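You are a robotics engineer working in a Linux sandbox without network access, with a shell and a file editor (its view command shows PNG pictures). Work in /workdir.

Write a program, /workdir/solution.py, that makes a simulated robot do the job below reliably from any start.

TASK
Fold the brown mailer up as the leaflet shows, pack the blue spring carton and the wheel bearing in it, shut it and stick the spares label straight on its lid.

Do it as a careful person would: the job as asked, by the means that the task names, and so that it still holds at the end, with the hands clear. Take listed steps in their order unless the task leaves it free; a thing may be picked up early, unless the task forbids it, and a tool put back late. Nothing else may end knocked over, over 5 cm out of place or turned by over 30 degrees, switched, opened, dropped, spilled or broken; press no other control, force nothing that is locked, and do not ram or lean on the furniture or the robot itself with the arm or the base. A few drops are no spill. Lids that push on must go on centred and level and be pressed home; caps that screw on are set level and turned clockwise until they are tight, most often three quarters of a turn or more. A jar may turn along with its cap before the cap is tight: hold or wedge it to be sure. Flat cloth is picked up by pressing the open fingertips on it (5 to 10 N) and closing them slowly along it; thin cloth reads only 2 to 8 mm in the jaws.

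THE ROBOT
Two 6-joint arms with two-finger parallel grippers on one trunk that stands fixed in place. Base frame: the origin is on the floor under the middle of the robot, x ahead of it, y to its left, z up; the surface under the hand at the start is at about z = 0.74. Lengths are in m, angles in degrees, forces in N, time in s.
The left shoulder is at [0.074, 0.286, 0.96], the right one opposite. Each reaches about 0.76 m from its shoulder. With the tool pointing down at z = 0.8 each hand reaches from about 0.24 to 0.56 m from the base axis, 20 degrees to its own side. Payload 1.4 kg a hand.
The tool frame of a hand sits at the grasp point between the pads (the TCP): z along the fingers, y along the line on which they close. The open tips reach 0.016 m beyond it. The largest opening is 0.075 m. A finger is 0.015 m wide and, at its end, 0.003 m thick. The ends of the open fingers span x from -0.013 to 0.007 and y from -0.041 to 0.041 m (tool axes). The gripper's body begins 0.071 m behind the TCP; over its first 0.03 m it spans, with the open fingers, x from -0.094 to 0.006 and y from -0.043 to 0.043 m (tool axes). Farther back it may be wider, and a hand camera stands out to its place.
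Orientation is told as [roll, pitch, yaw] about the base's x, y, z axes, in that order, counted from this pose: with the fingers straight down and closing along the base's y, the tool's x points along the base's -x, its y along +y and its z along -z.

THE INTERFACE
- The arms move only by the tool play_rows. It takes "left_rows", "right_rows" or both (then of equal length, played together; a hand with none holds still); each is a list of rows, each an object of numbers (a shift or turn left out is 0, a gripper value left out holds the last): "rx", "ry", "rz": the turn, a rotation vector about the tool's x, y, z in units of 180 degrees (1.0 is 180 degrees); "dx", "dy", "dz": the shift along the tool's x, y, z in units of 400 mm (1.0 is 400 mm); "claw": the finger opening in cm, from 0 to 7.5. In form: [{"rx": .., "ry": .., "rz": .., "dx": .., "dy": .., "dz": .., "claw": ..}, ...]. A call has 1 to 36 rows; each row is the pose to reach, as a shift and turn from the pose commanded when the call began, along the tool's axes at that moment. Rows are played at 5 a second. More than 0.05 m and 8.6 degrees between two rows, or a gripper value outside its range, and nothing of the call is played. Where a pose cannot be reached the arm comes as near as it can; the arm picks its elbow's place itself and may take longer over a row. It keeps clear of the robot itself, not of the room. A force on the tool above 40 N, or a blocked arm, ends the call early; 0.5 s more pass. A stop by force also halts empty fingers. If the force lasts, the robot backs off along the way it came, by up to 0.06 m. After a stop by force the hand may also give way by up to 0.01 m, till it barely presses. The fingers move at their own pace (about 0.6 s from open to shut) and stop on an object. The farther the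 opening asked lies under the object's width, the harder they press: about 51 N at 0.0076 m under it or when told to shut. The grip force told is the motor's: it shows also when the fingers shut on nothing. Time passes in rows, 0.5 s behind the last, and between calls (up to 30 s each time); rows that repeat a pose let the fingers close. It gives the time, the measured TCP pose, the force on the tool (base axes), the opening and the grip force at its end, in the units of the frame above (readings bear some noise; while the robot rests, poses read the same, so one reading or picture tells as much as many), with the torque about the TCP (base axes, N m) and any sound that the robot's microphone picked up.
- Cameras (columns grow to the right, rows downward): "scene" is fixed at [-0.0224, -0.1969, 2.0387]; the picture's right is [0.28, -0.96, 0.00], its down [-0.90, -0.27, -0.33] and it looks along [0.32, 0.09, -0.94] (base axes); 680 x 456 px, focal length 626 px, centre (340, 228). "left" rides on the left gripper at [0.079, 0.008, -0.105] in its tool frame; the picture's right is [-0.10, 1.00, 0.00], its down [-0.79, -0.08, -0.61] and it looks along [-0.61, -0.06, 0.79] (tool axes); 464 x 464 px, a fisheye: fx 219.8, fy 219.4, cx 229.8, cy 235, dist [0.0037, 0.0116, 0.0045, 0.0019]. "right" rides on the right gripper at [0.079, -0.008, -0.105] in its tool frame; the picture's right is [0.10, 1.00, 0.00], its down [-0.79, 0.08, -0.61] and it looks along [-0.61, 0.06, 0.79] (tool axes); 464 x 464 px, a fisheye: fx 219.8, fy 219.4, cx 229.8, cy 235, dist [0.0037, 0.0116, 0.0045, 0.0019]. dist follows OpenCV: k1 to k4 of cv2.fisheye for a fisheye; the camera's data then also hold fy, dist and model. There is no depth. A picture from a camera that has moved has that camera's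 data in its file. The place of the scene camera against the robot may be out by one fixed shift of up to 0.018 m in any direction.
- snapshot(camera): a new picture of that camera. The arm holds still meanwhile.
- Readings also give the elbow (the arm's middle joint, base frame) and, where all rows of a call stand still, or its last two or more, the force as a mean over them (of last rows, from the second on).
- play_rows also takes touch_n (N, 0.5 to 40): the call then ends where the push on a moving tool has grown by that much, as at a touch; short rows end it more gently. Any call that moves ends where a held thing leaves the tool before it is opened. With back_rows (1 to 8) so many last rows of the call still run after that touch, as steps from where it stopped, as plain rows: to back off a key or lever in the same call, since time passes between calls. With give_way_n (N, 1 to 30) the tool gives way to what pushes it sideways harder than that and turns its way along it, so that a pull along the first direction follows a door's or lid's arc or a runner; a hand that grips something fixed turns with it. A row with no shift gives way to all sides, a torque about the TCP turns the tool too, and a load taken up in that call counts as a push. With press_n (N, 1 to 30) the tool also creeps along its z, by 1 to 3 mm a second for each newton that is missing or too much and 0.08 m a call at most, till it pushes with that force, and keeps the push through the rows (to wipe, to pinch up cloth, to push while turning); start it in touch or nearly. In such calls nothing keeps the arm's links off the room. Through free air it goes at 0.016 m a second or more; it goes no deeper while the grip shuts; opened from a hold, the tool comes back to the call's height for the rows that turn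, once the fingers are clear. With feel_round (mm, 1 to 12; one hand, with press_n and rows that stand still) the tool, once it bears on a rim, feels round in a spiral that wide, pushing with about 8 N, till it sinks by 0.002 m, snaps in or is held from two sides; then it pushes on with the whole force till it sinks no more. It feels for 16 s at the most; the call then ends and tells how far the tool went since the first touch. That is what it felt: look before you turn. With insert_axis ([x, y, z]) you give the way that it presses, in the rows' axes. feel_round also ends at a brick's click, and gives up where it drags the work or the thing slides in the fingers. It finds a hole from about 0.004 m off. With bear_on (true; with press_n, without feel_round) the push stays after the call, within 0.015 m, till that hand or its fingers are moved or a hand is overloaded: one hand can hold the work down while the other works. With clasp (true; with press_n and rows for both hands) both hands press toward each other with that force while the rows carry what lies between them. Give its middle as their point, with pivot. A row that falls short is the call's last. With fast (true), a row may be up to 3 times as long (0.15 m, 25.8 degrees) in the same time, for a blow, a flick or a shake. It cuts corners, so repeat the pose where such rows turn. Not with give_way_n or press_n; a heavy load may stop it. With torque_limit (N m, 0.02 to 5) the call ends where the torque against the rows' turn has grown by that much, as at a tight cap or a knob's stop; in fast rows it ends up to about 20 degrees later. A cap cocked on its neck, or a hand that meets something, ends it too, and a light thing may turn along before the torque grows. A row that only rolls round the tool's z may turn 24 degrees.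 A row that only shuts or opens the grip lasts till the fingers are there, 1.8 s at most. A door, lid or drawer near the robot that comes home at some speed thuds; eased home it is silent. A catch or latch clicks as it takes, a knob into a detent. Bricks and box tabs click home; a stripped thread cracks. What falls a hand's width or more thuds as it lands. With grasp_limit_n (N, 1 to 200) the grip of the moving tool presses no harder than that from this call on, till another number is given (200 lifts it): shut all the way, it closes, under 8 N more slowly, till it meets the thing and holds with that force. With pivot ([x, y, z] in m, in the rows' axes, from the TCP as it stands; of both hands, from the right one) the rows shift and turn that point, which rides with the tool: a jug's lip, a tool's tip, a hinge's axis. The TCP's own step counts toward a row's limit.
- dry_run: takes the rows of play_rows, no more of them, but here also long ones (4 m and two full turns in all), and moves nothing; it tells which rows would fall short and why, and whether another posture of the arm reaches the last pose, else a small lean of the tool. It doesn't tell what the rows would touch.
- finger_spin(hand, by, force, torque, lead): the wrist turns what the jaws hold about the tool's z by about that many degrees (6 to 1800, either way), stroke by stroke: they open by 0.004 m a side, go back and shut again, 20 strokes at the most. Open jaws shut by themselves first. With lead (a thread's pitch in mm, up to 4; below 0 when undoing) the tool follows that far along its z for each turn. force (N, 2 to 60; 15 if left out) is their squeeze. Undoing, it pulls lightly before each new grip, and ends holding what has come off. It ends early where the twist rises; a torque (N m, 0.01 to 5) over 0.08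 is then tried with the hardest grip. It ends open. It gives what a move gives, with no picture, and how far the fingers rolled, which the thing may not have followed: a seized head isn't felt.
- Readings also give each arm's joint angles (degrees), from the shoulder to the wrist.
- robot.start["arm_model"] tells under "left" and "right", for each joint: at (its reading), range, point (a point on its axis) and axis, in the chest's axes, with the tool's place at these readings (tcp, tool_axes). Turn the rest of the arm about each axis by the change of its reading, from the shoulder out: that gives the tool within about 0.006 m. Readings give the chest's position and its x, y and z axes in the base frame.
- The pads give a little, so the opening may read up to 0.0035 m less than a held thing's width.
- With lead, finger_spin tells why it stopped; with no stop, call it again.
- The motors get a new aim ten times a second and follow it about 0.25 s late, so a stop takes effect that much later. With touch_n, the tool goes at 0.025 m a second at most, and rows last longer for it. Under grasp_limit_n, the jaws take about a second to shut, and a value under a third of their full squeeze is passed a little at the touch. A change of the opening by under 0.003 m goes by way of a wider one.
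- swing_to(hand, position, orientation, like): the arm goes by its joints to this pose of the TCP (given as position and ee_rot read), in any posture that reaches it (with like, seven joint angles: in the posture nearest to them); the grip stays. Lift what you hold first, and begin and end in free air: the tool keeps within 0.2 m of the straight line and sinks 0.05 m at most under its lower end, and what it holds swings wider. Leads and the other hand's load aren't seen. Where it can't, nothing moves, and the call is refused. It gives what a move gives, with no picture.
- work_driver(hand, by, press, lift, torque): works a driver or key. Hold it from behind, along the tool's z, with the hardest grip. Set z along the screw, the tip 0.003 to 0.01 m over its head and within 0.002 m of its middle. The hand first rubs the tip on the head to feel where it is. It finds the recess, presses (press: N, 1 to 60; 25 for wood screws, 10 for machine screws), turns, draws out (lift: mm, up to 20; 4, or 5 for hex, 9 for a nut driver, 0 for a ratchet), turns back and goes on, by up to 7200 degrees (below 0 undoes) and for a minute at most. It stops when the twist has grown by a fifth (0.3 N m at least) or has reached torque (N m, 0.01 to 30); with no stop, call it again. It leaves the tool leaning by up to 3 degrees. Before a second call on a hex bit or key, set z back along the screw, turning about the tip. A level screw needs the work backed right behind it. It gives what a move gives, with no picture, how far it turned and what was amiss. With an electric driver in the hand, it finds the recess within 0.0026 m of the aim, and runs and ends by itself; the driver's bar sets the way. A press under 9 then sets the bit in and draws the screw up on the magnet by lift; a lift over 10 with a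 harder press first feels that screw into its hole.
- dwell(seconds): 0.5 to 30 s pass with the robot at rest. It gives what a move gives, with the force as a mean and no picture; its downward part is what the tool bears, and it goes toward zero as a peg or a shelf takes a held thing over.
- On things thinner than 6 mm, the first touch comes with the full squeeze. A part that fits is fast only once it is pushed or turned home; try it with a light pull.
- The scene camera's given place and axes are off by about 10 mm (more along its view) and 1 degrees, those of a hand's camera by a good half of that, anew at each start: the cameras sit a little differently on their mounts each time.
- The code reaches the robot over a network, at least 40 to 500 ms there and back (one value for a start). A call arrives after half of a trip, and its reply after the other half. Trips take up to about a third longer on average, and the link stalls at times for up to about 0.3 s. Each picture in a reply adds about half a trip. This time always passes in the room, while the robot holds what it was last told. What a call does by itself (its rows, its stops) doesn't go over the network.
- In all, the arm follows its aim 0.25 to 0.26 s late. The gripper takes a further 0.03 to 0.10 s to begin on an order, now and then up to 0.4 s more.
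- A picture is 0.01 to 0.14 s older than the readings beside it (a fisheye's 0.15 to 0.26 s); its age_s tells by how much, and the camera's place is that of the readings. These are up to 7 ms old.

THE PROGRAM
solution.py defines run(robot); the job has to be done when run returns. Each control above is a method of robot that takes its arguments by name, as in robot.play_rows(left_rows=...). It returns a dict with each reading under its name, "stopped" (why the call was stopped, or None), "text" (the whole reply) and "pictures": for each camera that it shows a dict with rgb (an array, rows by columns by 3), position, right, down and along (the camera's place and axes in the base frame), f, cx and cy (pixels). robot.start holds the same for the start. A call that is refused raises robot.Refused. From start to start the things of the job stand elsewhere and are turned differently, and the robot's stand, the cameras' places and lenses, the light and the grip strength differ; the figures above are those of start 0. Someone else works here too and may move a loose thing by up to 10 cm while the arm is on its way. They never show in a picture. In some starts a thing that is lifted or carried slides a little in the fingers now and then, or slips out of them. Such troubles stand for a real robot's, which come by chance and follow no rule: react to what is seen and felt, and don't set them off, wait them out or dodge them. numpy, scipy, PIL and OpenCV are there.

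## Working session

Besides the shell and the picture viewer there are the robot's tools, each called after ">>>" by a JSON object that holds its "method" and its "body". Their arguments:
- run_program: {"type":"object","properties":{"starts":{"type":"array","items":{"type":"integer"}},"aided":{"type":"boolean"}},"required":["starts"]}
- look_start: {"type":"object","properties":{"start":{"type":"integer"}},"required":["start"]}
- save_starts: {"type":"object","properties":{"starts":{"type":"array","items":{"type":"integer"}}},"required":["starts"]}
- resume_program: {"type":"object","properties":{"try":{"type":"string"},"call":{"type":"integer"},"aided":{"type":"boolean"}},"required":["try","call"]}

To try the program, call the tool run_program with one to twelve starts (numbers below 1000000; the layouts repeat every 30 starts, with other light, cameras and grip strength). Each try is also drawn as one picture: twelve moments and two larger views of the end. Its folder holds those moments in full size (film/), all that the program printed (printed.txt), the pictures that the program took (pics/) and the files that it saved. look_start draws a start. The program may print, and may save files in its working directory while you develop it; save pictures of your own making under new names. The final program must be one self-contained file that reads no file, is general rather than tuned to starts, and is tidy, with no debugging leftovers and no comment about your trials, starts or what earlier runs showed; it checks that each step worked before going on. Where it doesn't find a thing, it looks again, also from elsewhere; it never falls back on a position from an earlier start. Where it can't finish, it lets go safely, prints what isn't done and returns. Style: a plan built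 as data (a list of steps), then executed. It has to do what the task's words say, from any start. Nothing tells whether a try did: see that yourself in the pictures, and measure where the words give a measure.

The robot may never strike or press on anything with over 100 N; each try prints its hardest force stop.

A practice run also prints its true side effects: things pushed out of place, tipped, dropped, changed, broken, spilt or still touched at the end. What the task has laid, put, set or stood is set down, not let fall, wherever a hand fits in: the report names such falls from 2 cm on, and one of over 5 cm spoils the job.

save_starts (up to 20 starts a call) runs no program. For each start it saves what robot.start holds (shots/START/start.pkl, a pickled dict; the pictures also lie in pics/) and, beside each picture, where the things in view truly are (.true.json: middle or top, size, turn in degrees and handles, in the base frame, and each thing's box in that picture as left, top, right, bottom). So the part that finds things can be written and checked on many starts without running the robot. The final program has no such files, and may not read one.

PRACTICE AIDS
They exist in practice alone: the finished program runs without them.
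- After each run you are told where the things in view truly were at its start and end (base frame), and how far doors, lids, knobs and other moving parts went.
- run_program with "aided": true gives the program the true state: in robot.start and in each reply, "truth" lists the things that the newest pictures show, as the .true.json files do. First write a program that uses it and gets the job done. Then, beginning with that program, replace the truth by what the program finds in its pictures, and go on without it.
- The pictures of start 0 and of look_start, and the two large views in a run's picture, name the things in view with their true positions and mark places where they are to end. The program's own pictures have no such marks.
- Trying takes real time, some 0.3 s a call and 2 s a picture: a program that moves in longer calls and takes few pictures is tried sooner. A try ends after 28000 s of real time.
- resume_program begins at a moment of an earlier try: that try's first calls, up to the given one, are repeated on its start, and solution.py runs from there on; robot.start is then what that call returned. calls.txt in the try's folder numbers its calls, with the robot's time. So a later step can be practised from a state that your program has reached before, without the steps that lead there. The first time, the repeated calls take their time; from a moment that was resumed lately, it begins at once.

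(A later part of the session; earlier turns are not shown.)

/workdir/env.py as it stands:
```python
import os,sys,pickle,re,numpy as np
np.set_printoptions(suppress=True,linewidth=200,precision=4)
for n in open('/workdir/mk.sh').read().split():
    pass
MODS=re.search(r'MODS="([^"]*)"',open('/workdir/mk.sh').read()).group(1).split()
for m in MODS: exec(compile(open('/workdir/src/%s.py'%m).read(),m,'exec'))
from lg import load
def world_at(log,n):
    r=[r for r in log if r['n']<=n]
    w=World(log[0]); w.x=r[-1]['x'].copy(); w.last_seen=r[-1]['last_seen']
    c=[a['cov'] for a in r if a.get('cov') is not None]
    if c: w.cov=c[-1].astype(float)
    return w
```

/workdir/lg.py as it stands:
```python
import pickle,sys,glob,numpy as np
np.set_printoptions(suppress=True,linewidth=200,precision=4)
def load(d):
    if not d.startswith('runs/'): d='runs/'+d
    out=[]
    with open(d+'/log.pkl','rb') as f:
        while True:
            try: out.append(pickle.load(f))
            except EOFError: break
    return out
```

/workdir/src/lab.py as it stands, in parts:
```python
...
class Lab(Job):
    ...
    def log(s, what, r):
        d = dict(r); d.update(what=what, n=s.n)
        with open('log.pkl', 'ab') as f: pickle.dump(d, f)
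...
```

```bash
cd /workdir && cat src/rig.py src/lab.py
```

```text
# ---------------------------------------------------------- moving the hands

class Spot:
    """Where a hand is to be, what it pushes with there, how far it is open, and how the mailer then is."""

    def __init__(self, pose, point=(0, 0, TIP), force=(0, 0, 0), claw=None, box=None, folds=None):
        self.pose, self.point, self.force = pose, np.asarray(point, float), np.asarray(force, float)
        self.claw, self.box, self.folds = claw, box, folds or {}


def other(side):
    return SIDES[1 - SIDES.index(side)]


class Rig:
    """The two arms and the cameras, commanded in true places."""

    def __init__(self, robot):
        self.robot, self.reply = robot, robot.start
        self.world = World(robot.start)
        self.aim = {s: self.joints(s) for s in SIDES}
        self.things = {}

    def joints(self, side):
        return self.world.chains[side].solve(tool_reading(self.reply, side))

    def tool(self, side):
        return self.world.true_tool(side, self.joints(side))

    def gap(self, side):
        return self.reply[side + "_finger_gap"]

    def command(self, side, spot, q=None):
        """Joint aims that put the hand on the spot, leaning into the spot's force."""
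        q = self.world.readings_for(side, spot.pose) if q is None else q
        wrench = np.r_[spot.force, np.cross(spot.pose[:3, :3] @ spot.point, spot.force)]
        return q + np.degrees(self.world.chains[side].jacobian(q)[1].T @ wrench / STIFFNESS)

    def balls(self, side, q=None, gap=None):
        q = self.joints(side) if q is None else q
        return arm_balls(self.world.chains[side], q, self.world.true_tool(side, q), self.gap(side) if gap is None else gap)

    def room(self, balls, mate, panels, working=False):
        """The least distance from an arm to anything else, and to what. Working fingers may touch the mailer."""
        centres, radii = balls
        beyond = np.r_[HAND_FINGER == 0, np.ones(len(ARM_RADII), bool)] if working else slice(None)
        gaps = {b.name: (b.distance(centres) - radii)[beyond].min() + 0.012 * working for b in (TOP, *panels)}
        gaps.update({b.name: (b.distance(centres) - radii).min() for b in self.things.values()})
        gaps["trunk"] = (trunk_distance(centres) - radii)[:-4].min()
        if mate is not None:
            gaps["other arm"] = (cdist(centres, mate[0]) - radii[:, None] - mate[1]).min() - 0.022
        return min((gap, name) for name, gap in gaps.items())

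    def reach(self, side, spot):
        """How well the joints allow a spot, a degree counting as 2 mm, and what limits it."""
        chain, q = self.world.chains[side], self.world.readings_for(side, spot.pose)
        aim = self.command(side, spot, q) if spot.force.any() else q
        slack = np.minimum(chain.slack(q), chain.slack(aim)) - (0, 0, 12, 0, 10, 0)
        return (slack.min() * 0.002, f"joint {slack.argmin() + 1}"), q, aim

    def margin(self, side, spots, mate=None, least=-1.0):
        """How well a hand can work at these spots (m of room), and what limits it; gives up below least."""
        worst, gap, chain, postures = (1.0, ""), 0.03, self.world.chains[side], []
        for spot in spots:
            limit, q, aim = self.reach(side, spot)
            worst = min(worst, limit)
            postures.append((q, aim))
            if worst[0] < least:
                return worst
        for spot, (q, aim) in zip(spots, postures):
            gap = gap if spot.claw is None else spot.claw
            panels = panel_blocks(self.world.supposing(spot.box, spot.folds))
            worst = min(worst, self.room(self.balls(side, q, gap), mate, panels, True))
            if spot.force.any():
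                centres, radii = self.balls(side, aim, gap)
                worst = min(worst, ((trunk_distance(centres) - radii)[:-4].min(), "trunk"),
                            ((0.115 - apart(chain.forward(q), chain.forward(aim))[0]) / 2, "softness"))
            if worst[0] < least:
                break
        return worst

    def rows(self, side, aims, step, swing, by_joints=False):
        """Rows through joint aims (each with its opening), at most step (m) and swing (degrees) apart."""
        chain, q, out = self.world.chains[side], self.aim[side], []
        for goal, claw in aims:
            goal = np.clip(goal, chain.limits[:, 0] + 1, chain.limits[:, 1] - 1)
            pose, end = chain.forward(q), chain.forward(goal)
            count = max(1, int(np.ceil(max(np.divide(apart(pose, end), (step, swing))))))
            while True:
                shares = np.arange(1, count + 1) / count
                poses = [chain.forward(q + s * (goal - q)) if by_joints else blend(pose, end, s) for s in shares]
                if all(d < min(0.049, 1.2 * step) and a < 8.4 for d, a in map(apart, [pose] + poses, poses)):
                    break
                count += 1
            out += [(p, claw) for p in poses]
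            q = goal
        return out

    def play(self, paths, rest=1, **options):
        """Play rows for one hand or both; tells whether all of them were reached."""
        count = max(map(len, paths.values())) + rest
        paths = {s: rows + rows[-1:] * (count - len(rows)) for s, rows in paths.items()}
        for first in range(0, count, 36):
            call = {}
            for side, rows in paths.items():
                call[side + "_rows"] = []
                for pose, claw in rows[first:first + 36]:
                    change = inverse(self.world.chains[side].forward(self.aim[side])) @ pose
                    values = (*change[:3, 3] / 0.4, *rotvec(change[:3, :3]) / np.pi)
                    row = dict(zip(("dx", "dy", "dz", "rx", "ry", "rz"), map(float, values)))
                    call[side + "_rows"].append(row if claw is None else {**row, "claw": float(claw) * 100})
            self.reply = self.robot.play_rows(**call, **options)
            whole = True
            for side, rows in paths.items():
                short = self.reply["stopped"] or any(k.startswith(side + " hand out of reach") for k in self.reply)
                self.aim[side] = self.joints(side) if short else self.world.chains[side].solve(rows[first:first + 36][-1][0])
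                whole = whole and not short
            if not whole:
                return False
        return True

    def path(self, side, spots, step=0.03, swing=7.0):
        return self.rows(side, [(self.command(side, s), s.claw) for s in spots], step, swing)

    def move(self, side, spots, step=0.03, swing=7.0, rest=1, **options):
        return self.play({side: self.path(side, spots, step, swing)}, rest, **options)

    def route(self, side, goal, gap):
        """Joint postures that lead a hand through free air to the goal, or None."""
        chain, start = self.world.chains[side], self.joints(side)
        mate, panels = self.balls(other(side)), panel_blocks(self.world.panels())

        def room(q):
            return self.room(self.balls(side, q, gap), mate, panels)[0]

        ends = [(chain.forward(q), room(q)) for q in (start, goal)]

        def free(a, b):
            for share in np.linspace(0, 1, int(np.abs(b - a).max() / 3) + 2)[1:]:
                q = a + share * (b - a)
                need = min(0.03, *(r - 0.002 + 0.25 * apart(pose, chain.forward(q))[0] for pose, r in ends))
                if room(q) < need:
                    return False
            return True

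        def raised(q, lift, draw):
            pose = chain.forward(q)
            q = chain.solve(frame(None, lift * UP - draw * pose[:3, 2]) @ pose)
            return np.clip(q, chain.limits[:, 0] + 4, chain.limits[:, 1] - 4)

        if free(start, goal):
            return [goal]
        ways = [(lift, draw) for lift in (0.0, 0.04, 0.09, 0.16, 0.24) for draw in (0.0, 0.05, 0.11)]
        outs = [q for q in (raised(start, *w) for w in ways) if free(start, q)]
        ins = [q for q in (raised(goal, *w) for w in ways) if free(q, goal)]
        home = chain.solve(parking(side))
        for via in ([], [raised((start + home) / 2, 0.1, 0)], [home]):
            for legs in sorted(([a, *via, b] for a in outs for b in ins),
                               key=lambda legs: np.abs(np.diff([start, *legs, goal], axis=0)).sum())[:60]:
                if all(map(free, legs, legs[1:])):
                    return legs + [goal]
        return None

    def travel(self, side, spot, rest=2, **options):
        """Take a hand to a spot through free air."""
        gap = max(self.gap(side), spot.claw or 0)
        legs = self.route(side, self.command(side, spot), gap)
        if legs is None:
            return False
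        return self.play({side: self.rows(side, [(q, spot.claw) for q in legs], 0.04, 8.0, True)}, rest, **options)

    def shoot(self, camera):
        shot = Shot(self.robot.snapshot(camera=camera)["pictures"][camera], camera, self.world)
        self.world.arrive(shot)
        return shot


def parking(side):
    sign = 1 if side == "left" else -1
    return frame(attitude(40 * sign, -15, 0), (0.33, 0.5 * sign, 0.96))


import os, pickle, re, sys
START = int(re.search(r'start(\d+)', os.getcwd()).group(1)) if re.search(r'start(\d+)', os.getcwd()) else 0
V = START // 30
L, R = SIDES
TOE = (0.005, 0, TIP)
def cs(a): return np.cos(np.radians(a)), np.sin(np.radians(a))
class Spy:
    def __init__(s, robot, lab): s.r, s.lab, s.start, s.Refused = robot, lab, robot.start, robot.Refused
    def __getattr__(s, name):
        def call(**kw):
            s.lab.save(); r = getattr(s.r, name)(**kw); s.lab.n += 1
            if name != 'dry_run': s.lab.log(name, r)
            if 'truth' in r: s.lab.truth = {t['name']: t for t in r['truth']}
            return r
        return call
class Lab(Job):
    def __init__(s, robot, resume=None):
        s.n = 0; s.truth = {}; s.held = set(); s.feed = True; s.strict = True
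        if resume:
            run, n = resume; d = '/workdir/runs/%s/' % run; f = open(d + 'states.pkl', 'rb'); s.first = pickle.load(open(d + 'log.pkl', 'rb'))
            while True:
                d = pickle.load(f)
                if d['n'] == n: break
            s.world = World(s.first); s.world.__dict__.update({k: d[k] for k in ('x', 'cov', 'last_seen')})
            s.aim, s.n, s.reply = d['aim'], d['n'], d['reply']; s.things = {k: Block(k, *v) for k, v in d['things'].items()}
            s.truth = {t['name']: t for t in s.reply.get('truth', [])}
        else:
            super().__init__(robot); s.first = robot.start
            s.truth = {t['name']: t for t in robot.start.get('truth', [])}
            for k in SIDES: s.world.see_fingertips(Shot(robot.start['pictures'][k], k, s.world))
            s.take_truth(True)
        s.robot = Spy(robot, s); s.log('start', s.first)
    def save(s):
        w = s.world
        with open('states.pkl', 'ab') as f: pickle.dump(dict(x=w.x, cov=w.cov, last_seen=w.last_seen, aim=s.aim, n=s.n, reply={k: v for k, v in s.reply.items() if k != 'pictures'}, things={k: (b.pose, b.size) for k, b in s.things.items()}), f)
    def log(s, what, r):
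        d = dict(r); d.update(what=what, n=s.n)
        with open('log.pkl', 'ab') as f: pickle.dump(d, f)
    def note(s, *a):
        with open('notes.txt', 'a') as f: print(' '.join(' '.join(map(str, (s.n, *a))).split()).replace('[ ', '['), file=f)
    def ang(s, name):
        t = s.truth.get('brown mailer ' + name)
        return t['now'] if t else s.world.fold(name)
    def true_box(s):
        m = s.truth.get('brown mailer')
        if not m: return None
        A, B = [0j], [complex(*m['centre'][:2])]
        for n, p in (('front wall', (0, -56.5)), ('back wall', (0, 56.5)), ('left outer wall', (-93.3, 0)), ('right outer wall', (93.3, 0))):
            t = s.truth.get('brown mailer ' + n)
            if t: A.append(complex(*p) / 1000); B.append(complex(*t['pivot'][:2]))
        A, B = np.array(A), np.array(B); z = ((B - B.mean()) * np.conj(A - A.mean())).sum() + 0.008 * np.exp(1j * np.radians(m['yaw'])); z /= abs(z); o = B.mean() - z * A.mean()
        return o.real, o.imag, np.degrees(np.angle(z))
    def take_truth(s, force=False):
        w = s.world; b = s.true_box()
        for n in BLANK.names[1:]:
            if 'brown mailer ' + n in s.truth: w.put_fold(n, s.ang(n), 0.3)
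        if b and (force or np.hypot(*(w.x[PART['box']][:2] - b[:2])) > 0.002 or abs(wrap(w.x[PART['box']][5] - b[2])) > 1): w.put_box(*b, 0.001, 0.4)
        for k, n in (('carton', 'blue spring carton'), ('bearing', 'wheel bearing')):
            if n in s.truth and k not in s.held: t = s.truth[n]; s.things[k] = Block(k, frame(turn(UP, t['yaw']), t['centre']), t['size'])
        if 'label feeder' in s.truth: t = s.truth['label feeder']; s.things['feeder'] = Block('feeder', frame(turn(UP, t['yaw']), t['centre']), t['size'])
        if 'spares label' in s.truth and 'feeder' not in s.things:
            t = s.truth['spares label']; Rm = turn(UP, t['yaw']); s.things['feeder'] = Block('feeder', frame(Rm, np.array(t['centre']) + Rm @ (0, 0.038, -0.0375)), (0.12, 0.118, 0.075))
    def play(s, paths, rest=1, tag=None, **kw):
        ok = super().play(paths, rest, **kw)
        f = sys._getframe(1)
        while f.f_code.co_name in ('move', 'slow', 'both'): f = f.f_back
        if f.f_code.co_name != 'travel': tag = tag or f.f_code.co_name[:7]
        for k in s.reply:
            if 'reach' in k or 'stopped ' in k: s.note('!!', k[:10], s.reply[k][:70])
        if s.feed: s.take_truth()
        if tag or not ok: s.state(tag, list(paths))
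        if not ok and s.strict > 1: raise Fail('short')
        return ok
    def move(s, side, spots, *a, **kw):
        m = s.margin(side, spots, s.balls(other(side)))
        if m[0] < 0.001: s.note('TIGHT', side[0], '%.0f' % (m[0] * 1000), m[1], sys._getframe(1).f_code.co_name)
        if m[0] < -0.004 and 'joint' in m[1] and s.strict: raise Fail('reach')
        return super().move(side, spots, *a, **kw)
    def choose(s, options, *a, **kw):
        o = super().choose(options, *a, **kw); s.note('chose', sys._getframe(1).f_code.co_name, o and (tuple(o) if not hasattr(o, 'shape') else o), '%.0f %s' % (s.chosen[0] * 1000, s.chosen[1])); return o
    def dwell(s, t): super().dwell(t); s.take_truth(); s.state('dwell')
    def state(s, tag, sides=()):
        r, o, b = s.reply, [], inverse(s.world.box())
        for side in sides:
            o.append(side[0].upper() + str((carry(b @ s.tool(side), TOE) * 1000).round(0).astype(int)) + 'g%.0f/%.0f' % (r[side + '_finger_gap'] * 1000, r[side + '_gripper_force'])
                     + 'F' + str((b[:3, :3] @ r.get(side + '_mean force', r[side + '_contact_force'])).round(0).astype(int)))
        seen = s.__dict__.setdefault('told', {})
        for n in BLANK.names[1:]:
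            a = s.ang(n)
            if abs(a - seen.get(n, 0)) > 1.4: o.append('%s=%.0f' % (''.join(w[0] for w in n.split()), a)); seen[n] = a
        t = s.true_box()
        if t and (np.abs(np.subtract(t, seen.get('box', (0, 0, 0))) * (1000, 1000, 1.5)) > 2).any(): o.append('box %.0f %.0f %.0f' % (t[0] * 1000, t[1] * 1000, t[2])); seen['box'] = t
        if s.truth.get('brown mailer', {}).get('tilt', 0) > 1: o.append('tilt%d' % s.truth['brown mailer']['tilt'])
        for k in r:
            if 'sound' in k or 'heard' in k: o.append(str(r[k])[:60])
        s.note(tag, *o)
    def look(s, side):
        sh = s.shoot(side); w = s.world
        if s.feed: s.take_truth()
        before = w.x.copy(); x, cov, e, ok = follow_edges(w, sh)
        if ok.sum() > 25: w.absorb(x, cov)
        if side in SIDES:
            d = [(inverse(w.box(v)) @ w.true_tool(side, sh.joints, v, True))[:3, 3] for v in (before, x)]
            s.note('look', side[0], ok.sum(), len(ok), ((d[1] - d[0]) * 1000).round(0).astype(int))
        return sh
    def slow(s, side, spots, step=0.005, swing=2.5, **kw): return s.move(side, spots, step, swing, **kw)
    def both(s, a, b, step=0.03, swing=7, **kw): return s.play({L: s.path(L, a, step, swing), R: s.path(R, b, step, swing)}, **kw)
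    def up(s, side, dz, claw=None, back=0):
        T = s.tool(side); return Spot(frame(None, (dz * UP - back * T[:3, 2]) / 1000) @ T, claw=None if claw is None else claw / 1000)
def force_of(x, side, point=TOE):
    ch = x.world.chains[side]; q = x.joints(side); T, J = ch.jacobian(q); tau = np.radians(x.aim[side] - q) * STIFFNESS
    A = J[:3].T + np.cross(J[3:].T, T[:3, :3] @ point); W = 1 / np.array([.4, .6, .5, .08, .06, .06])
    return (x.world.box()[:3, :3].T @ np.linalg.lstsq(A * W[:, None], tau * W, rcond=None)[0]).round(1)
def run(robot):
    x = Lab(robot, RESUME(START) if 'RESUME' in globals() else None)
    try: job(x)
    except Fail as e: x.note('FAIL', e)
    x.look('scene'); x.save()
```

```bash
cd /workdir && cat src/moves.py src/x11.py
```

```text
# ------------------------------------------------------------- working the card

class Fail(Exception):
    """A step can't be done."""


Stance = namedtuple("Stance", "side name flip pitch along")
LENGTH = {"front wall": 59.0, "tuck flap": 54.0, "left inner wall": 57.8, "right inner wall": 57.8}
SCOOP_LEAN, SCOOP_GAP, DEEP = 52.0, 30.0, 30.0
LOWEST = 90 - SCOOP_LEAN


def settled(angle):
    """Where a crease comes to rest after it was bent this far."""
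    return 0.565 * (angle - 9)


class Site:
    """Spots at a crease that lies on the table: u outward from it and z up, in mm.

    The stance tells which finger is the outer one, how the hand is pitched and where along the crease it works.
    """

    def __init__(self, box, stance):
        k = BLANK.index[stance.name]
        self.box, self.stance = box, stance
        across = stance.flip * BLANK.runs[k]
        self.frame = box @ frame(np.c_[np.cross(across, UP), across, UP], BLANK.pivots[k] * (1, 1, 0))

    def spot(self, u, z, lean=0.0, finger=0, gap=0.0, push=(0, 0), claw=None, folds=None):
        """The middle of the fingertips, or the outer (1) or inner (-1) one, at u and z."""
        _, _, flip, pitch, along = self.stance
        axes = turn((1, 0, 0), -flip * lean) @ attitude(pitch=pitch)
        point = np.array([0.004, flip * finger * gap / 2000, TIP])
        pose = self.frame @ frame(axes, np.array([along, flip * u, z]) / 1000 - axes @ point)
        return Spot(pose, point, self.frame[:3, :3] @ (0, flip * push[0], push[1]),
                    None if claw is None else claw / 1000, self.box, folds)

    def on(self, angle, radius=DEEP, press=0.0, claw=None, folds=None):
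        """The fingers along the flap as it stands at this angle."""
        cos, sin = cos_sin(angle)
        return self.spot(radius * cos, 1.5 + radius * sin, 90 - angle, push=(0, -press), claw=claw,
                         folds={self.stance.name: angle} if folds is None else folds)

    def prising(self, height, roll, gap, press=0.0, claw=None):
        return self.spot(LENGTH[self.stance.name] - 68, 3 + height, -roll, -1, gap, (0, -press), claw)

    def scooping(self, inside, height, push=0.0):
        return self.spot(LENGTH[self.stance.name] - inside, height, SCOOP_LEAN, 1, SCOOP_GAP, (-push, 0), SCOOP_GAP)

    def pick_up_path(self):
        return [self.prising(0, -3.5, 74, 21, 74), self.prising(0, 17, 60, 20, 60), self.scooping(-14, 4),
                self.scooping(14, 4), self.on(70, 45, 4, 3)]

    def bend_path(self, first, last):
        return [self.on(first, 72, claw=SCOOP_GAP)] + [self.on(a, press=4, claw=3) for a in steps(first, last, 35)]


class Hands(Rig):
    """The moves that the steps of the job are made of."""

    def choose(self, options, judge, enough=0.025, least=0.002):
        """The first option with room enough, else the one with the most; None if none has any."""
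        best, self.chosen = None, (least, "none")
        for option in options:
            room = judge(option, self.chosen[0])
            if room[0] > self.chosen[0]:
                best, self.chosen = option, room
            if room[0] >= enough:
                break
        return best

    def site(self, stance):
        return Site(self.world.box(), stance)

    def stances(self, name, pitches, alongs=(0,), sides=SIDES):
        return [Stance(s, name, f, p, a) for p, a, s, f in product(pitches, alongs, sides, (1, -1))]

    def go(self, side, spot, rest=2):
        if not self.travel(side, spot, rest):
            raise Fail(f"the {side} hand can't get to its place")

    def park(self, side):
        if apart(self.tool(side), parking(side))[0] > 0.05:
            self.go(side, Spot(parking(side)), 0)

    def dwell(self, seconds):
        self.reply = self.robot.dwell(seconds=seconds)

    def shifted(self, side, up=0.0, back=0.0, claw=None):
        """The hand's present pose, raised and drawn back along its fingers (mm)."""
        tool = self.tool(side)
        return Spot(frame(None, (up * UP - back * tool[:3, 2]) / 1000) @ tool, claw=None if claw is None else claw / 1000)

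    def holds_card(self, side):
        return 0.001 < self.gap(side) < 0.005

    def prise(self, stance, roll):
        """Pinch a flat flap's edge against a finger pressed on its crease, and tilt it up a little."""
        side = stance.side
        self.go(side, self.site(stance).prising(14, -3.5, 74, claw=74))
        self.look(side)
        site = self.site(stance)
        if self.move(side, [site.prising(0, -3.5, 74), site.prising(0, -3.5, 74, 21)], 0.006, 2.5):
            self.move(side, [site.prising(0, -3.5, 70, 21, 0)], rest=4, grasp_limit_n=16)
            for angle in (8, roll):
                if self.gap(side) > 0.04:
                    self.move(side, [site.prising(0, angle, self.gap(side) * 1000, 22.5 - 0.19 * angle)], 0.012, 5, 0)
        self.move(side, [self.shifted(side, 3, 0, 74), self.shifted(side, 3, 12), self.shifted(side, 10, 30)], 0.015, 4)

    def scoop(self, stance):
        """Slide the lower finger under a prised flap's edge, shut, and turn the flap up."""
        side = stance.side
        self.go(side, self.site(stance).scooping(-14, 14))
        self.look(side)
        self.move(side, [self.site(stance).scooping(-8, 4.5)], 0.004, 2.5)
        self.look(side)
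        site, radius = self.site(stance), LENGTH[stance.name] - 11
        self.move(side, [site.scooping(8, 4, 1), site.scooping(14, 4.5, 1)], 0.004, 2.5)
        self.move(side, [site.spot(radius * 0.83, radius * 0.6, SCOOP_LEAN, claw=0)], rest=4, grasp_limit_n=200)
        if self.holds_card(side):
            self.move(side, [site.on(a, radius, 4) for a in steps(LOWEST, 72, 10)], 0.015)
        self.move(side, [site.on(42, radius, 1), site.on(42, radius, claw=36), site.on(42, 75)], 0.015)

    def grasp(self, stance):
        """Take a raised flap deep between the fingers."""
        side = stance.side
        angle = max(LOWEST, self.world.fold(stance.name))
        self.go(side, self.site(stance).on(angle, 74, claw=SCOOP_GAP, folds={}))
        self.look(side)
        site, angle = self.site(stance), max(LOWEST, self.world.fold(stance.name))
        self.move(side, [site.on(angle, 70, folds={}), site.on(angle, folds={})], 0.012)
        self.move(side, [site.on(angle, claw=0)], rest=4, grasp_limit_n=200)
        return site, angle

    def bend(self, site, first, last, press=4.0):
        return self.move(site.stance.side, [site.on(a, press=press) for a in steps(first, last, 10)], 0.015, rest=2)

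    def release(self, site, angle):
        self.move(site.stance.side, [site.on(angle, DEEP + 2, claw=36), site.on(angle, 76)], 0.012)

    def take(self, name, grip):
        """Lift a loose thing with the left hand; grip is the hand's pose in the thing's frame."""
        thing, width = self.things.pop(name), ITEMS[name][1]
        self.go("left", Spot(frame(None, 0.05 * UP) @ thing.pose @ grip, claw=0.074))
        self.move("left", [Spot(thing.pose @ grip)], 0.008, rest=2)
        self.move("left", [Spot(thing.pose @ grip, claw=0)], rest=5, grasp_limit_n=25)
        self.move("left", [self.shifted("left", 60)], 0.02)
        return abs(self.gap("left") - width) < 0.006

    def put(self, name, grip, pose, height=0.05):
        self.go("left", Spot(frame(None, height * UP) @ pose @ grip))
        self.move("left", [Spot(pose @ grip, force=(0, 0, -2))], 0.006, rest=2)
        self.move("left", [Spot(pose @ grip, claw=ITEMS[name][1] + 0.01)], rest=2)
        self.move("left", [self.shifted("left", 1000 * height)], 0.015)
        self.things[name] = Block(name, pose, ITEMS[name])


ITEMS = {"carton": (0.085, 0.045, 0.019), "bearing": (0.047, 0.047, 0.017)}


def grip_on(name, yaw, pitch):
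    axes = attitude(yaw, pitch)
    return frame(axes, (0.0035 - ITEMS[name][2] / 2) * UP - axes @ (0.004, 0, TIP) + axes[:, 0] * (1, 1, 0) * 0.004)


class Job(Hands):
    def pick_up(self, name, sides=SIDES):
        along = (35, -35) if name == "front wall" else (0,)
        stance = self.choose(self.stances(name, (-15, -25, -5), along, sides),
                             lambda s, least: self.margin(s.side, self.site(s).pick_up_path(), None, least))
        if stance is None:
            raise Fail(f"no hand can get at the {name}")
        self.park(other(stance.side))
        for attempt in range(6):
            if self.world.fold(name) > 20:
                return stance
            if self.world.fold(name) < 7.5:
                self.prise(stance, 17 + 2 * attempt)
            else:
                self.scoop(stance)
            self.look(stance.side)
        raise Fail(f"the {name} stays flat")

    def drag(self, stance, poses):
        site, angle = self.grasp(stance)
        spots = [Site(frame(None, 0.003 * UP) @ p, stance).on(80) for p in (site.box, *poses)]
        self.move(stance.side, spots + [Site(poses[-1], stance).on(max(angle, 45))], 0.015, 5)
        self.world.put_box(*poses[-1][:2, 3], heading(poses[-1]), 0.008, 3)
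        self.release(Site(poses[-1], stance), max(angle, 45))

    def raise_front(self):
        name = "front wall"
        stance = self.choose(self.stances(name, (-25, -15, -32), (0, 30, -30)),
                             lambda s, least: self.margin(s.side, self.site(s).bend_path(LOWEST, 148), None, least), 0.018)
        self.park(other(stance.side))
        site, angle = self.grasp(stance)
        self.bend(site, angle, 148)
        self.dwell(30)
        self.bend(site, 148, 88, 1)
        self.release(site, 88)
FAKE=False
def away(x,name,xy):
    t=x.things[name]; opts=[(y,p,y2) for p in (-15,-28) for y in ((0,180) if name=='carton' else range(0,360,45)) for y2 in (20,60)]
    def goal(o): return frame(turn(UP,o[2]-o[0]),(*xy,t.pose[2,3]))
    del x.things[name]
    o=x.choose(opts,lambda o,l:x.margin(L,[Spot(P@grip_on(name,*o[:2]),claw=.074) for P in (t.pose,goal(o))],None,l)); x.things[name]=t
    x.held.add(name); g=grip_on(name,*o[:2]); x.note(x.take(name,g)); x.put(name,g,goal(o)); x.held.clear()
def arc(box,st,th,lag,push=(0,0)):
    S=Site(box,st._replace(name='back wall')); psi=th+lag; c,s=cs(th); a,b=cs(psi)
    return S.spot(168.5*c+30*a,1.5+168.5*s+30*b,90-psi,push=push,folds={'back wall':th,'tuck flap':lag})
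def back(x):
    lag=lambda th:float(np.interp(th,(0,40,100,148),(38,20,5,0)))
    box=x.world.box()
    st=x.choose(x.stances('tuck flap',(-30,-38,-22,-44),(0,-30,30),[L]),lambda s,l:x.margin(L,[arc(box,s,t,lag(t)) for t in (0,30,60,90,120,148)],None,l),.018)
    site,ang=x.grasp(st); box=site.box; x.bend(site,ang,38,1)
    def hold(o,z,f=0):
        S=Site(box,Stance(R,'back wall',1,o[0],0)); sp=S.spot(-60,z,-o[1],push=(0,-f),claw=0); c=carry(sp.pose,sp.point)
        sp.pose=about(UP,c,o[2])@sp.pose; return sp
    mate=x.balls(L,x.world.readings_for(L,arc(box,st,100,5).pose),0)
    o=x.choose(product((0,-8),(25,29),(0,15,-15)),lambda o,l:x.margin(R,[hold(o,3,9)],mate,l),.018)
    x.go(R,hold(o,70)); x.look(R); x.move(R,[hold(o,14)],.015); x.look(R); x.slow(R,[hold(o,3),hold(o,3,9)],tag='hold')
    pull=lambda t,f=1.5,n=1.5:(f*cs(t)[0]-n*cs(t)[1],f*cs(t)[1]+n*cs(t)[0])
    for a,b in ((0,30),(30,60),(60,85),(85,102)):
        x.move(L,[arc(box,st,t,lag(t),pull(t)) for t in steps(a,b,6)],.015,tag='arc%d'%b)
    x.move(L,[arc(box,st,102,lag(102),(-1.5,-4))],.01,tag='press')
    x.move(R,[hold(o,3),x.shifted(R,5,40),x.shifted(R,-5,115)],.02,rest=0); x.park(R)
    for a,b,p in ((102,118,(-1.5,-4)),(118,134,(-.5,-3)),(134,148,(0,-2))):
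        x.move(L,[arc(box,st,t,lag(t),p) for t in steps(a,b,6)],.015,tag='arc%d'%b)
    x.look('scene'); x.dwell(30)
    x.move(L,[arc(box,st,t,np.interp(t,(88,148),(20,0)),(0,-1.5)) for t in steps(148,88,6)],.02,tag='back')
    x.move(L,[x.shifted(L,0,0,36),x.shifted(L,0,45)],.012,tag='free')
def job(x):
    x.park(R)
    away(x,'bearing',(.30,.60)); away(x,'carton',(.31,.50))
    st=x.pick_up('tuck flap')
    b=x.world.box(); A=placed(.40,.14,-20); P=[blend(b,A,s) for s in (.25,.5,.75,1)]
    x.drag(x.choose(x.stances('tuck flap',(-25,-15,-35,-42),(0,),[L]),lambda s,l:x.margin(L,[Site(p,s).on(*a) for p in (b,*P) for a in ((38,76),(80,30))],None,l)),P)
    if FAKE: x.world.put_box(.40,.14,-20)
    x.pick_up('front wall'); x.raise_front()
    back(x); x.park(L)
```

```bash
cd /workdir && ls runs/019_start5 runs/019_start5/film && tail -40 runs/019_start5/notes.txt && cat off.py fake.py t_a.py mk.sh && ls start0 start0/pics
```

```text
runs/019_start5:
calls.txt
film
film.png
log.pkl
notes.txt
pics
printed.txt
solution.py
states.pkl

runs/019_start5/film:
00_0s.png
01_19s.png
02_46s.png
03_65s.png
04_85s.png
05_104s.png
06_136s.png
07_161s.png
08_191s.png
09_246s.png
10_294s.png
11_337s.png
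74 look l 113 144 [-1 1 -1]
75 scoop L[33 -116 17]g30/0F[0 0 1]
76 look l 112 140 [0 0 -1]
77 scoop L[33 -96 16]g30/0F[1 -1 0] box 397 140 -21
78 scoop L[33 -102 31]g2/50F[-1 1 0] fw=28 bw=2 box 399 145 -21 tilt2
79 scoop L[32 -79 47]g2/50F[-2 0 5] fw=64 bw=0
80 scoop L[37 -121 56]g36/0F[-1 0 0] fw=31 box 399 143 -21
81 look l 115 136 [0 0 0]
81 chose raise_front ('left', 'front wall', -1, -25, 0) 25 back wall
83 look l 113 146 [0 -1 0]
84 grasp L[-2 -79 18]g30/0F[1 -1 0]
85 grasp L[-3 -78 19]g2/50F[0 -1 0] fw=37
86 bend L[-4 -32 24]g3/50F[-3 -1 9] fw=142 bw=3 lfe=-9 rfe=-9 box 405 143 -20 tilt3
87 dwell fw=145 bw=0 lfe=-20 rfe=-20
88 bend L[-3 -58 31]g2/50F[-2 1 1] fw=88 lfe=-8 rfe=-8 box 400 144 -21
89 release L[-2 -60 74]g36/0F[-1 1 -2]
89 chose back ('left', 'tuck flap', 1, -38, 0) 22 bearing
91 look l 104 131 [1 -1 2]
92 grasp L[-4 247 17]g30/0F[1 2 0]
93 grasp L[-3 246 18]g2/50F[1 2 0]
94 bend L[-5 247 18]g2/50F[-1 -3 1] box 402 147 -21
94 chose back (0, 29, 0) 19 front wall
96 look r 150 239 [15 -14 -11]
97 back R[-1 -5 17]g0/39F[0 -1 0]
98 look r 142 232 [1 1 1]
99 hold R[-2 -10 -1]g0/38F[-1 -1 8] fw=81
100 arc30 L[-1 219 105]g2/50F[0 2 -3] bw=22 l=9 tf=24
101 arc60 L[-1 148 174]g2/50F[1 1 -2] bw=53 tf=14
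102 arc85 L[-1 69 198]g2/50F[-1 3 -4] bw=80 l=7 tf=7
103 arc102 L[-3 13 193]g2/50F[0 3 -2] bw=97 tf=4
104 press L[-3 13 190]g2/50F[2 1 3]
104 TIGHT r -6 other arm back
105 !! right hand row 8 (row 8: the arm would meet the other arm; short by 0.009 m and 0
105 back R[-5 -33 43]g0/39F[0 2 -1] fw=78
107 arc118 L[-3 -40 170]g2/50F[-2 1 1] bw=116 l=6 tf=-1 box 399 142 -21
108 arc134 L[-1 -80 140]g2/50F[-1 1 1] bw=132
109 arc148 L[-3 -104 111]g2/50F[-2 1 3] bw=137 l=13 tf=0 lbe=-3 box 402 140 -21
111 dwell bw=138 l=11 lbe=-6
112 back L[-2 60 195]g2/50F[-1 -1 2] bw=85 l=2 tf=21 lbe=-1 box 398 138 -20
113 free L[-30 50 227]g36/0F[0 1 -1] bw=81
from env import *
st=pickle.load(open('/workdir/shots/5/start.pkl','rb'))
class Off(Rig):
    def __init__(s):
        s.world=World(st); s.reply=dict(st); s.things={}; s.aim={k:s.joints(k) for k in SIDES}
        s.far={k:s.balls(k,s.world.chains[k].solve(parking(k))) for k in SIDES}
    def set(s,**f):
        for n in BLANK.names[1:]:
            k=''.join(w[0] for w in n.split())
            if k in f: s.world.put_fold(n,f[k],1)
    def at(s,side,spot,gap=0): return s.balls(side,s.world.readings_for(side,spot.pose),gap if spot.claw is None else spot.claw)
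    def m(s,side,spot,mate=None,spare=(),gap=0):
        s.reply[side+'_finger_gap']=gap
        return s.margin(side,[spot],s.far[other(side)] if mate is None else mate,spare=spare)
x=Off()
def show(m): return '%3.0f%s'%(m[0]*1000,{'o':'O','t':m[1][:2]}.get(m[1][0],m[1][0]+m[1][-1]).ljust(2))
"""Offline dry run of solution.py: ideal arm, static truth, no pictures.  python fake.py START [run ck]"""
import sys,os,pickle,glob,json,numpy as np
st=int(sys.argv[1]); d='/workdir/v/fake_start%d'%st; os.makedirs(d,exist_ok=True)
for f in glob.glob(d+'/*'): os.remove(f)
os.chdir(d); G={}; exec(compile(open('/workdir/solution.py').read(),'solution','exec'),G); globals().update(G)
start=pickle.load(open('/workdir/shots/%d/start.pkl'%(st%30),'rb')); T={}
for a in glob.glob('/workdir/shots/%d/**/*.true.json'%(st%30),recursive=True):
    j=json.load(open(a)); j=j if isinstance(j,list) else j.get('things',j)
    for t in j: T[t['name']]=t
start['truth']=list(T.values())
class Robot:
    Refused=Exception
    def __init__(s): s.start=start; s.r=None; s.t=0
    def play_rows(s,**kw):
        x=LAB[0]; r=dict(x.reply); r.pop('truth',None); r['stopped']=None
        for side in SIDES:
            rows=kw.get(side+'_rows')
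            if not rows: continue
            a=rows[-1]; P=x.world.chains[side].forward(x.aim[side])@nudge(np.array([a['dx']*.4,a['dy']*.4,a['dz']*.4,a['rx']*np.pi,a['ry']*np.pi,a['rz']*np.pi]))
            P=x.world.chains[side].forward(LAST.get(side,x.world.chains[side].solve(P)))
            r[side+'_position']=P[:3,3]; r[side+'_ee_rot']=Rotation.from_matrix(P[:3,:3]@DOWN).as_euler('xyz',degrees=True)
            c=[b['claw'] for b in rows if 'claw' in b]
            if c: r[side+'_finger_gap']=c[-1]/100 if c[-1]>0 or 'grasp_limit_n' not in kw or kw['grasp_limit_n']>20 else 0.065
            if c and c[-1]==0 and 'grasp_limit_n' not in kw and .06<x.gap(side)<.07: r[side+'_finger_gap']=x.gap(side)
        s.t+=.2*len(kw.get('left_rows') or kw['right_rows'])+.8
        return r
    def dwell(s,seconds): return LAB[0].reply
    def dry_run(s,**kw): return {'text':''}
LAB=[]; LAST={}
o=Lab.__init__
def init(s,*a): o(s,*a); LAB.append(s); s.truth={}
Lab.__init__=init; Lab.look=lambda s,k:None; Lab.shoot=lambda s,k:None; Lab.log=lambda *a:None; Lab.state=lambda s,tag,*a:s.note(tag,*[k[0] for k in (a[0] if a else ())]) if '-v' in sys.argv else None
c=Rig.command
def command(s,side,spot,q=None):
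    if q is None: LAST[side]=s.world.readings_for(side,spot.pose)
    return c(s,side,spot,q)
def post(cls,name,f):
    o=getattr(cls,name)
    def g(s,*a,**k): r=o(s,*a,**k); f(s,*a); return r
    setattr(cls,name,g)
post(Hands,'prise',lambda s,st,r:s.world.put_fold(st.name,9,1))
post(Hands,'scoop',lambda s,st:s.world.put_fold(st.name,30,1))
mv=Rig.move
def move(s,side,spots,*a,**k):
    r=mv(s,side,spots,*a,**k)
    for n,v in spots[-1].folds.items(): s.world.put_fold(n,v,1)
    return r
Rig.move=move; Hands.holds_card=lambda s,k:True
Rig.command=command; G['FAKE']=True
rb=Robot(); G['run'](rb); print(open('notes.txt').read() if os.path.exists('notes.txt') else '', 'sim s ~',round(rb.t),'calls',LAB[0].n)
from off import *
def front(side,flip,v,p):
    S=Site(x,'front wall',flip,p); out=[]
    x.set(fw=0,bw=0,tf=0)
    out.append(x.m(side,S(-9,v,3,0,finger=-1,gap=74,force=(0,0,-20),claw=74)))
    out.append(x.m(side,S(-9,v,3,-17,finger=-1,gap=60,force=(0,0,-20),claw=60)))
    for th in (38,90,120,148):
        x.set(fw=th); out.append(x.m(side,S.on(th,32,v,force=(0,0,-4)),spare=['front wall','table','floor','back wall']))
    return min(out)
def arc(th,p,v=0):
    S=Site(x,'back wall',1,p); psi=min(148,38+th*.75); c,s=cs(th); a,b=cs(psi)
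    x.set(bw=th,tf=psi-th); return S(168.5*c+30*a,v,1.5+168.5*s+30*b,90-psi)
def back(p):
    x.set(fw=88); return min(x.m(L,arc(th,p),spare=['tuck flap','lid','table']) for th in (0,30,60,75,90,110,130,148))
def hold(p):
    x.set(fw=88); best=(-1,'')
    for hp in (0,-15,-30):
      for lean in (15,25):
       for hy in (0,-30,30):
        H=Site(x,'back wall',1,hp); sp=H(-62,0,3,-lean,yaw=hy,force=(0,0,-9),claw=0)
        mate=x.at(L,arc(95,p)); best=max(best,(*x.m(R,sp,mate,spare=['floor','table']),hp,lean,hy))
    return best
for xc in (.37,.45):
  for yaw in (0,-15,-30,15):
    for yc in (0,.08,.16,.24):
        x.world.put_box(xc,yc,yaw)
        fr=max((front(R,-1,35,p),p) for p in (-5,-15,-25)); fl=max((front(L,-1,35,p),p) for p in (-5,-15,-25))
        b=max((back(p),p) for p in (-10,-20,-30,-40)); h=hold(b[1])
        print(xc,yaw,yc,'frontR',show(fr[0]),fr[1],'frontL',show(fl[0]),fl[1],'| back',show(b[0]),b[1],'hold',show(h),h[2:])
MODS="core tips mailer world sight clear rig moves lab"
cd /workdir; for m in $MODS "$@"; do cat src/$m.py; done > solution.py; python -m py_compile solution.py
start0:
pics

start0/pics:
000_left.json
000_left.png
000_right.json
000_right.png
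000_scene.json
000_scene.png
```

View /workdir/runs/019_start5/film/11_337s.png

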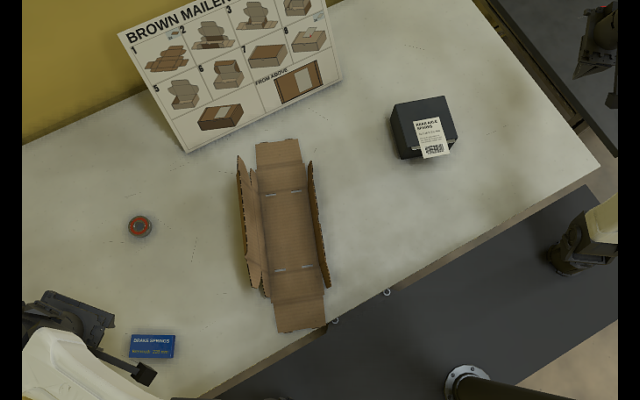

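```bash
cd /workdir
ls v | head -80; cat env.py; python - <<'E'
import pickle
f=open('/workdir/runs/019_start5/log.pkl','rb')
L=[]
while True:
    try: L.append(pickle.load(f))
    except EOFError: break
for t in L[-1]['truth']: print(t)
E
```

```text
a.png
b.png
cal.pkl
fake_start35
fake_start5
m0.png
m12.png
m18.png
m24.png
m6.png
med.npy
import os,sys,pickle,re,numpy as np
np.set_printoptions(suppress=True,linewidth=200,precision=4)
for n in open('/workdir/mk.sh').read().split():
    pass
MODS=re.search(r'MODS="([^"]*)"',open('/workdir/mk.sh').read()).group(1).split()
for m in MODS: exec(compile(open('/workdir/src/%s.py'%m).read(),m,'exec'))
from lg import load
def world_at(log,n):
    r=[r for r in log if r['n']<=n]
    w=World(log[0]); w.x=r[-1]['x'].copy(); w.last_seen=r[-1]['last_seen']
    c=[a['cov'] for a in r if a.get('cov') is not None]
    if c: w.cov=c[-1].astype(float)
    return w
{'name': 'brown mailer', 'centre': [0.397, 0.138, 0.741], 'size': [0.186, 0.113, 0.003], 'yaw': -20.0, 'tilt': 0, 'foot_top_z': [0.74, 0.743]}
{'name': 'blue spring carton', 'centre': [0.313, 0.497, 0.749], 'size': [0.085, 0.045, 0.019], 'yaw': -120.0, 'tilt': 0, 'foot_top_z': [0.74, 0.759]}
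{'name': 'brown mailer inside', 'top': [0.399, 0.141, 0.743], 'size': [0.142, 0.086], 'yaw': -20.0}
{'name': 'wheel bearing', 'centre': [0.56, 0.423, 0.748], 'size': [0.047, 0.046, 0.017], 'yaw': -49.0, 'tilt': 0, 'foot_top_z': [0.74, 0.757]}
{'name': 'spares label', 'centre': [0.414, -0.232, 0.815], 'size': [0.06, 0.09, 0.0], 'yaw': -107.0, 'tilt': 0, 'foot_top_z': [0.814, 0.816]}
{'name': 'brown mailer left lid wing', 'centre': [0.325, 0.242, 0.855], 'handles': [[0.307, 0.25, 0.867]], 'moves': 'turns', 'axis': [0.05, 0.13, 0.99], 'pivot': [0.346, 0.234, 0.853], 'now': 0.3, 'shut_open': [90.0, 0.0]}
{'name': 'brown mailer tuck flap', 'centre': [0.423, 0.207, 0.934], 'handles': [[0.422, 0.204, 0.951]], 'moves': 'turns', 'axis': [0.94, -0.34, 0.0], 'pivot': [0.425, 0.213, 0.908], 'now': 21.2, 'shut_open': [90.0, 0.0]}
{'name': 'brown mailer lid', 'centre': [0.423, 0.206, 0.854], 'moves': 'turns', 'axis': [0.94, -0.34, 0.0], 'pivot': [0.42, 0.199, 0.8], 'now': 1.4, 'shut_open': [90.0, 0.0]}
{'name': 'label feeder', 'centre': [0.45, -0.243, 0.777], 'size': [0.12, 0.118, 0.075], 'yaw': -107.0, 'tilt': 0, 'foot_top_z': [0.74, 0.815]}
{'name': 'brown mailer left back ear', 'centre': [0.311, 0.235, 0.769], 'handles': [[0.292, 0.241, 0.765]], 'moves': 'turns', 'axis': [0.05, 0.15, 0.99], 'pivot': [0.334, 0.226, 0.771], 'now': -1.3, 'shut_open': [90.0, 0.0]}
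{'name': 'brown mailer back wall', 'centre': [0.419, 0.195, 0.771], 'moves': 'turns', 'axis': [0.94, -0.34, 0.0], 'pivot': [0.417, 0.191, 0.741], 'now': 80.9, 'shut_open': [90.0, 0.0]}
{'name': 'brown mailer left inner wall', 'centre': [0.221, 0.202, 0.742], 'handles': [[0.201, 0.21, 0.742]], 'moves': 'turns', 'axis': [0.34, 0.94, 0.0], 'pivot': [0.248, 0.192, 0.742], 'now': 0.0, 'shut_open': [90.0, 0.0]}
{'name': 'brown mailer left wall top', 'centre': [0.251, 0.191, 0.742], 'moves': 'turns', 'axis': [0.34, 0.94, 0.0], 'pivot': [0.255, 0.19, 0.742], 'now': 0.0, 'shut_open': [90.0, 0.0]}
{'name': 'brown mailer left outer wall', 'centre': [0.282, 0.18, 0.742], 'moves': 'turns', 'axis': [0.34, 0.94, 0.0], 'pivot': [0.31, 0.17, 0.741], 'now': 0.0, 'shut_open': [90.0, 0.0]}
{'name': 'brown mailer right lid wing', 'centre': [0.52, 0.171, 0.855], 'handles': [[0.54, 0.165, 0.867]], 'moves': 'turns', 'axis': [-0.05, -0.13, -0.99], 'pivot': [0.5, 0.178, 0.853], 'now': 0.3, 'shut_open': [90.0, 0.0]}
{'name': 'brown mailer left front ear', 'centre': [0.267, 0.115, 0.768], 'handles': [[0.248, 0.12, 0.764]], 'moves': 'turns', 'axis': [0.07, 0.19, -0.98], 'pivot': [0.292, 0.11, 0.771], 'now': -8.4, 'shut_open': [90.0, 0.0]}
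```

```bash
cd /workdir && python - <<'E'
import pickle,cv2,numpy as np
best=None
for k in (5,7,16,27,0,1,2,3):
    s=pickle.load(open(f'shots/{k}/start.pkl','rb'))
    print(k,{c:(p['rgb'].shape) for c,p in s['pictures'].items()})
im=cv2.imread('runs/019_start5/film/11_337s.png')
c=im[0:160,110:350]
cv2.imwrite('v/a.png',cv2.resize(c,None,fx=5,fy=5,interpolation=cv2.INTER_CUBIC))
E
```

```text
5 {'scene': (456, 680, 3), 'right': (464, 464, 3), 'left': (464, 464, 3)}
7 {'scene': (456, 680, 3), 'right': (464, 464, 3), 'left': (464, 464, 3)}
16 {'scene': (456, 680, 3), 'right': (464, 464, 3), 'left': (464, 464, 3)}
27 {'scene': (456, 680, 3), 'right': (464, 464, 3), 'left': (464, 464, 3)}
0 {'scene': (456, 680, 3), 'right': (464, 464, 3), 'left': (464, 464, 3)}
1 {'scene': (456, 680, 3), 'right': (464, 464, 3), 'left': (464, 464, 3)}
2 {'scene': (456, 680, 3), 'right': (464, 464, 3), 'left': (464, 464, 3)}
3 {'scene': (456, 680, 3), 'right': (464, 464, 3), 'left': (464, 464, 3)}
```

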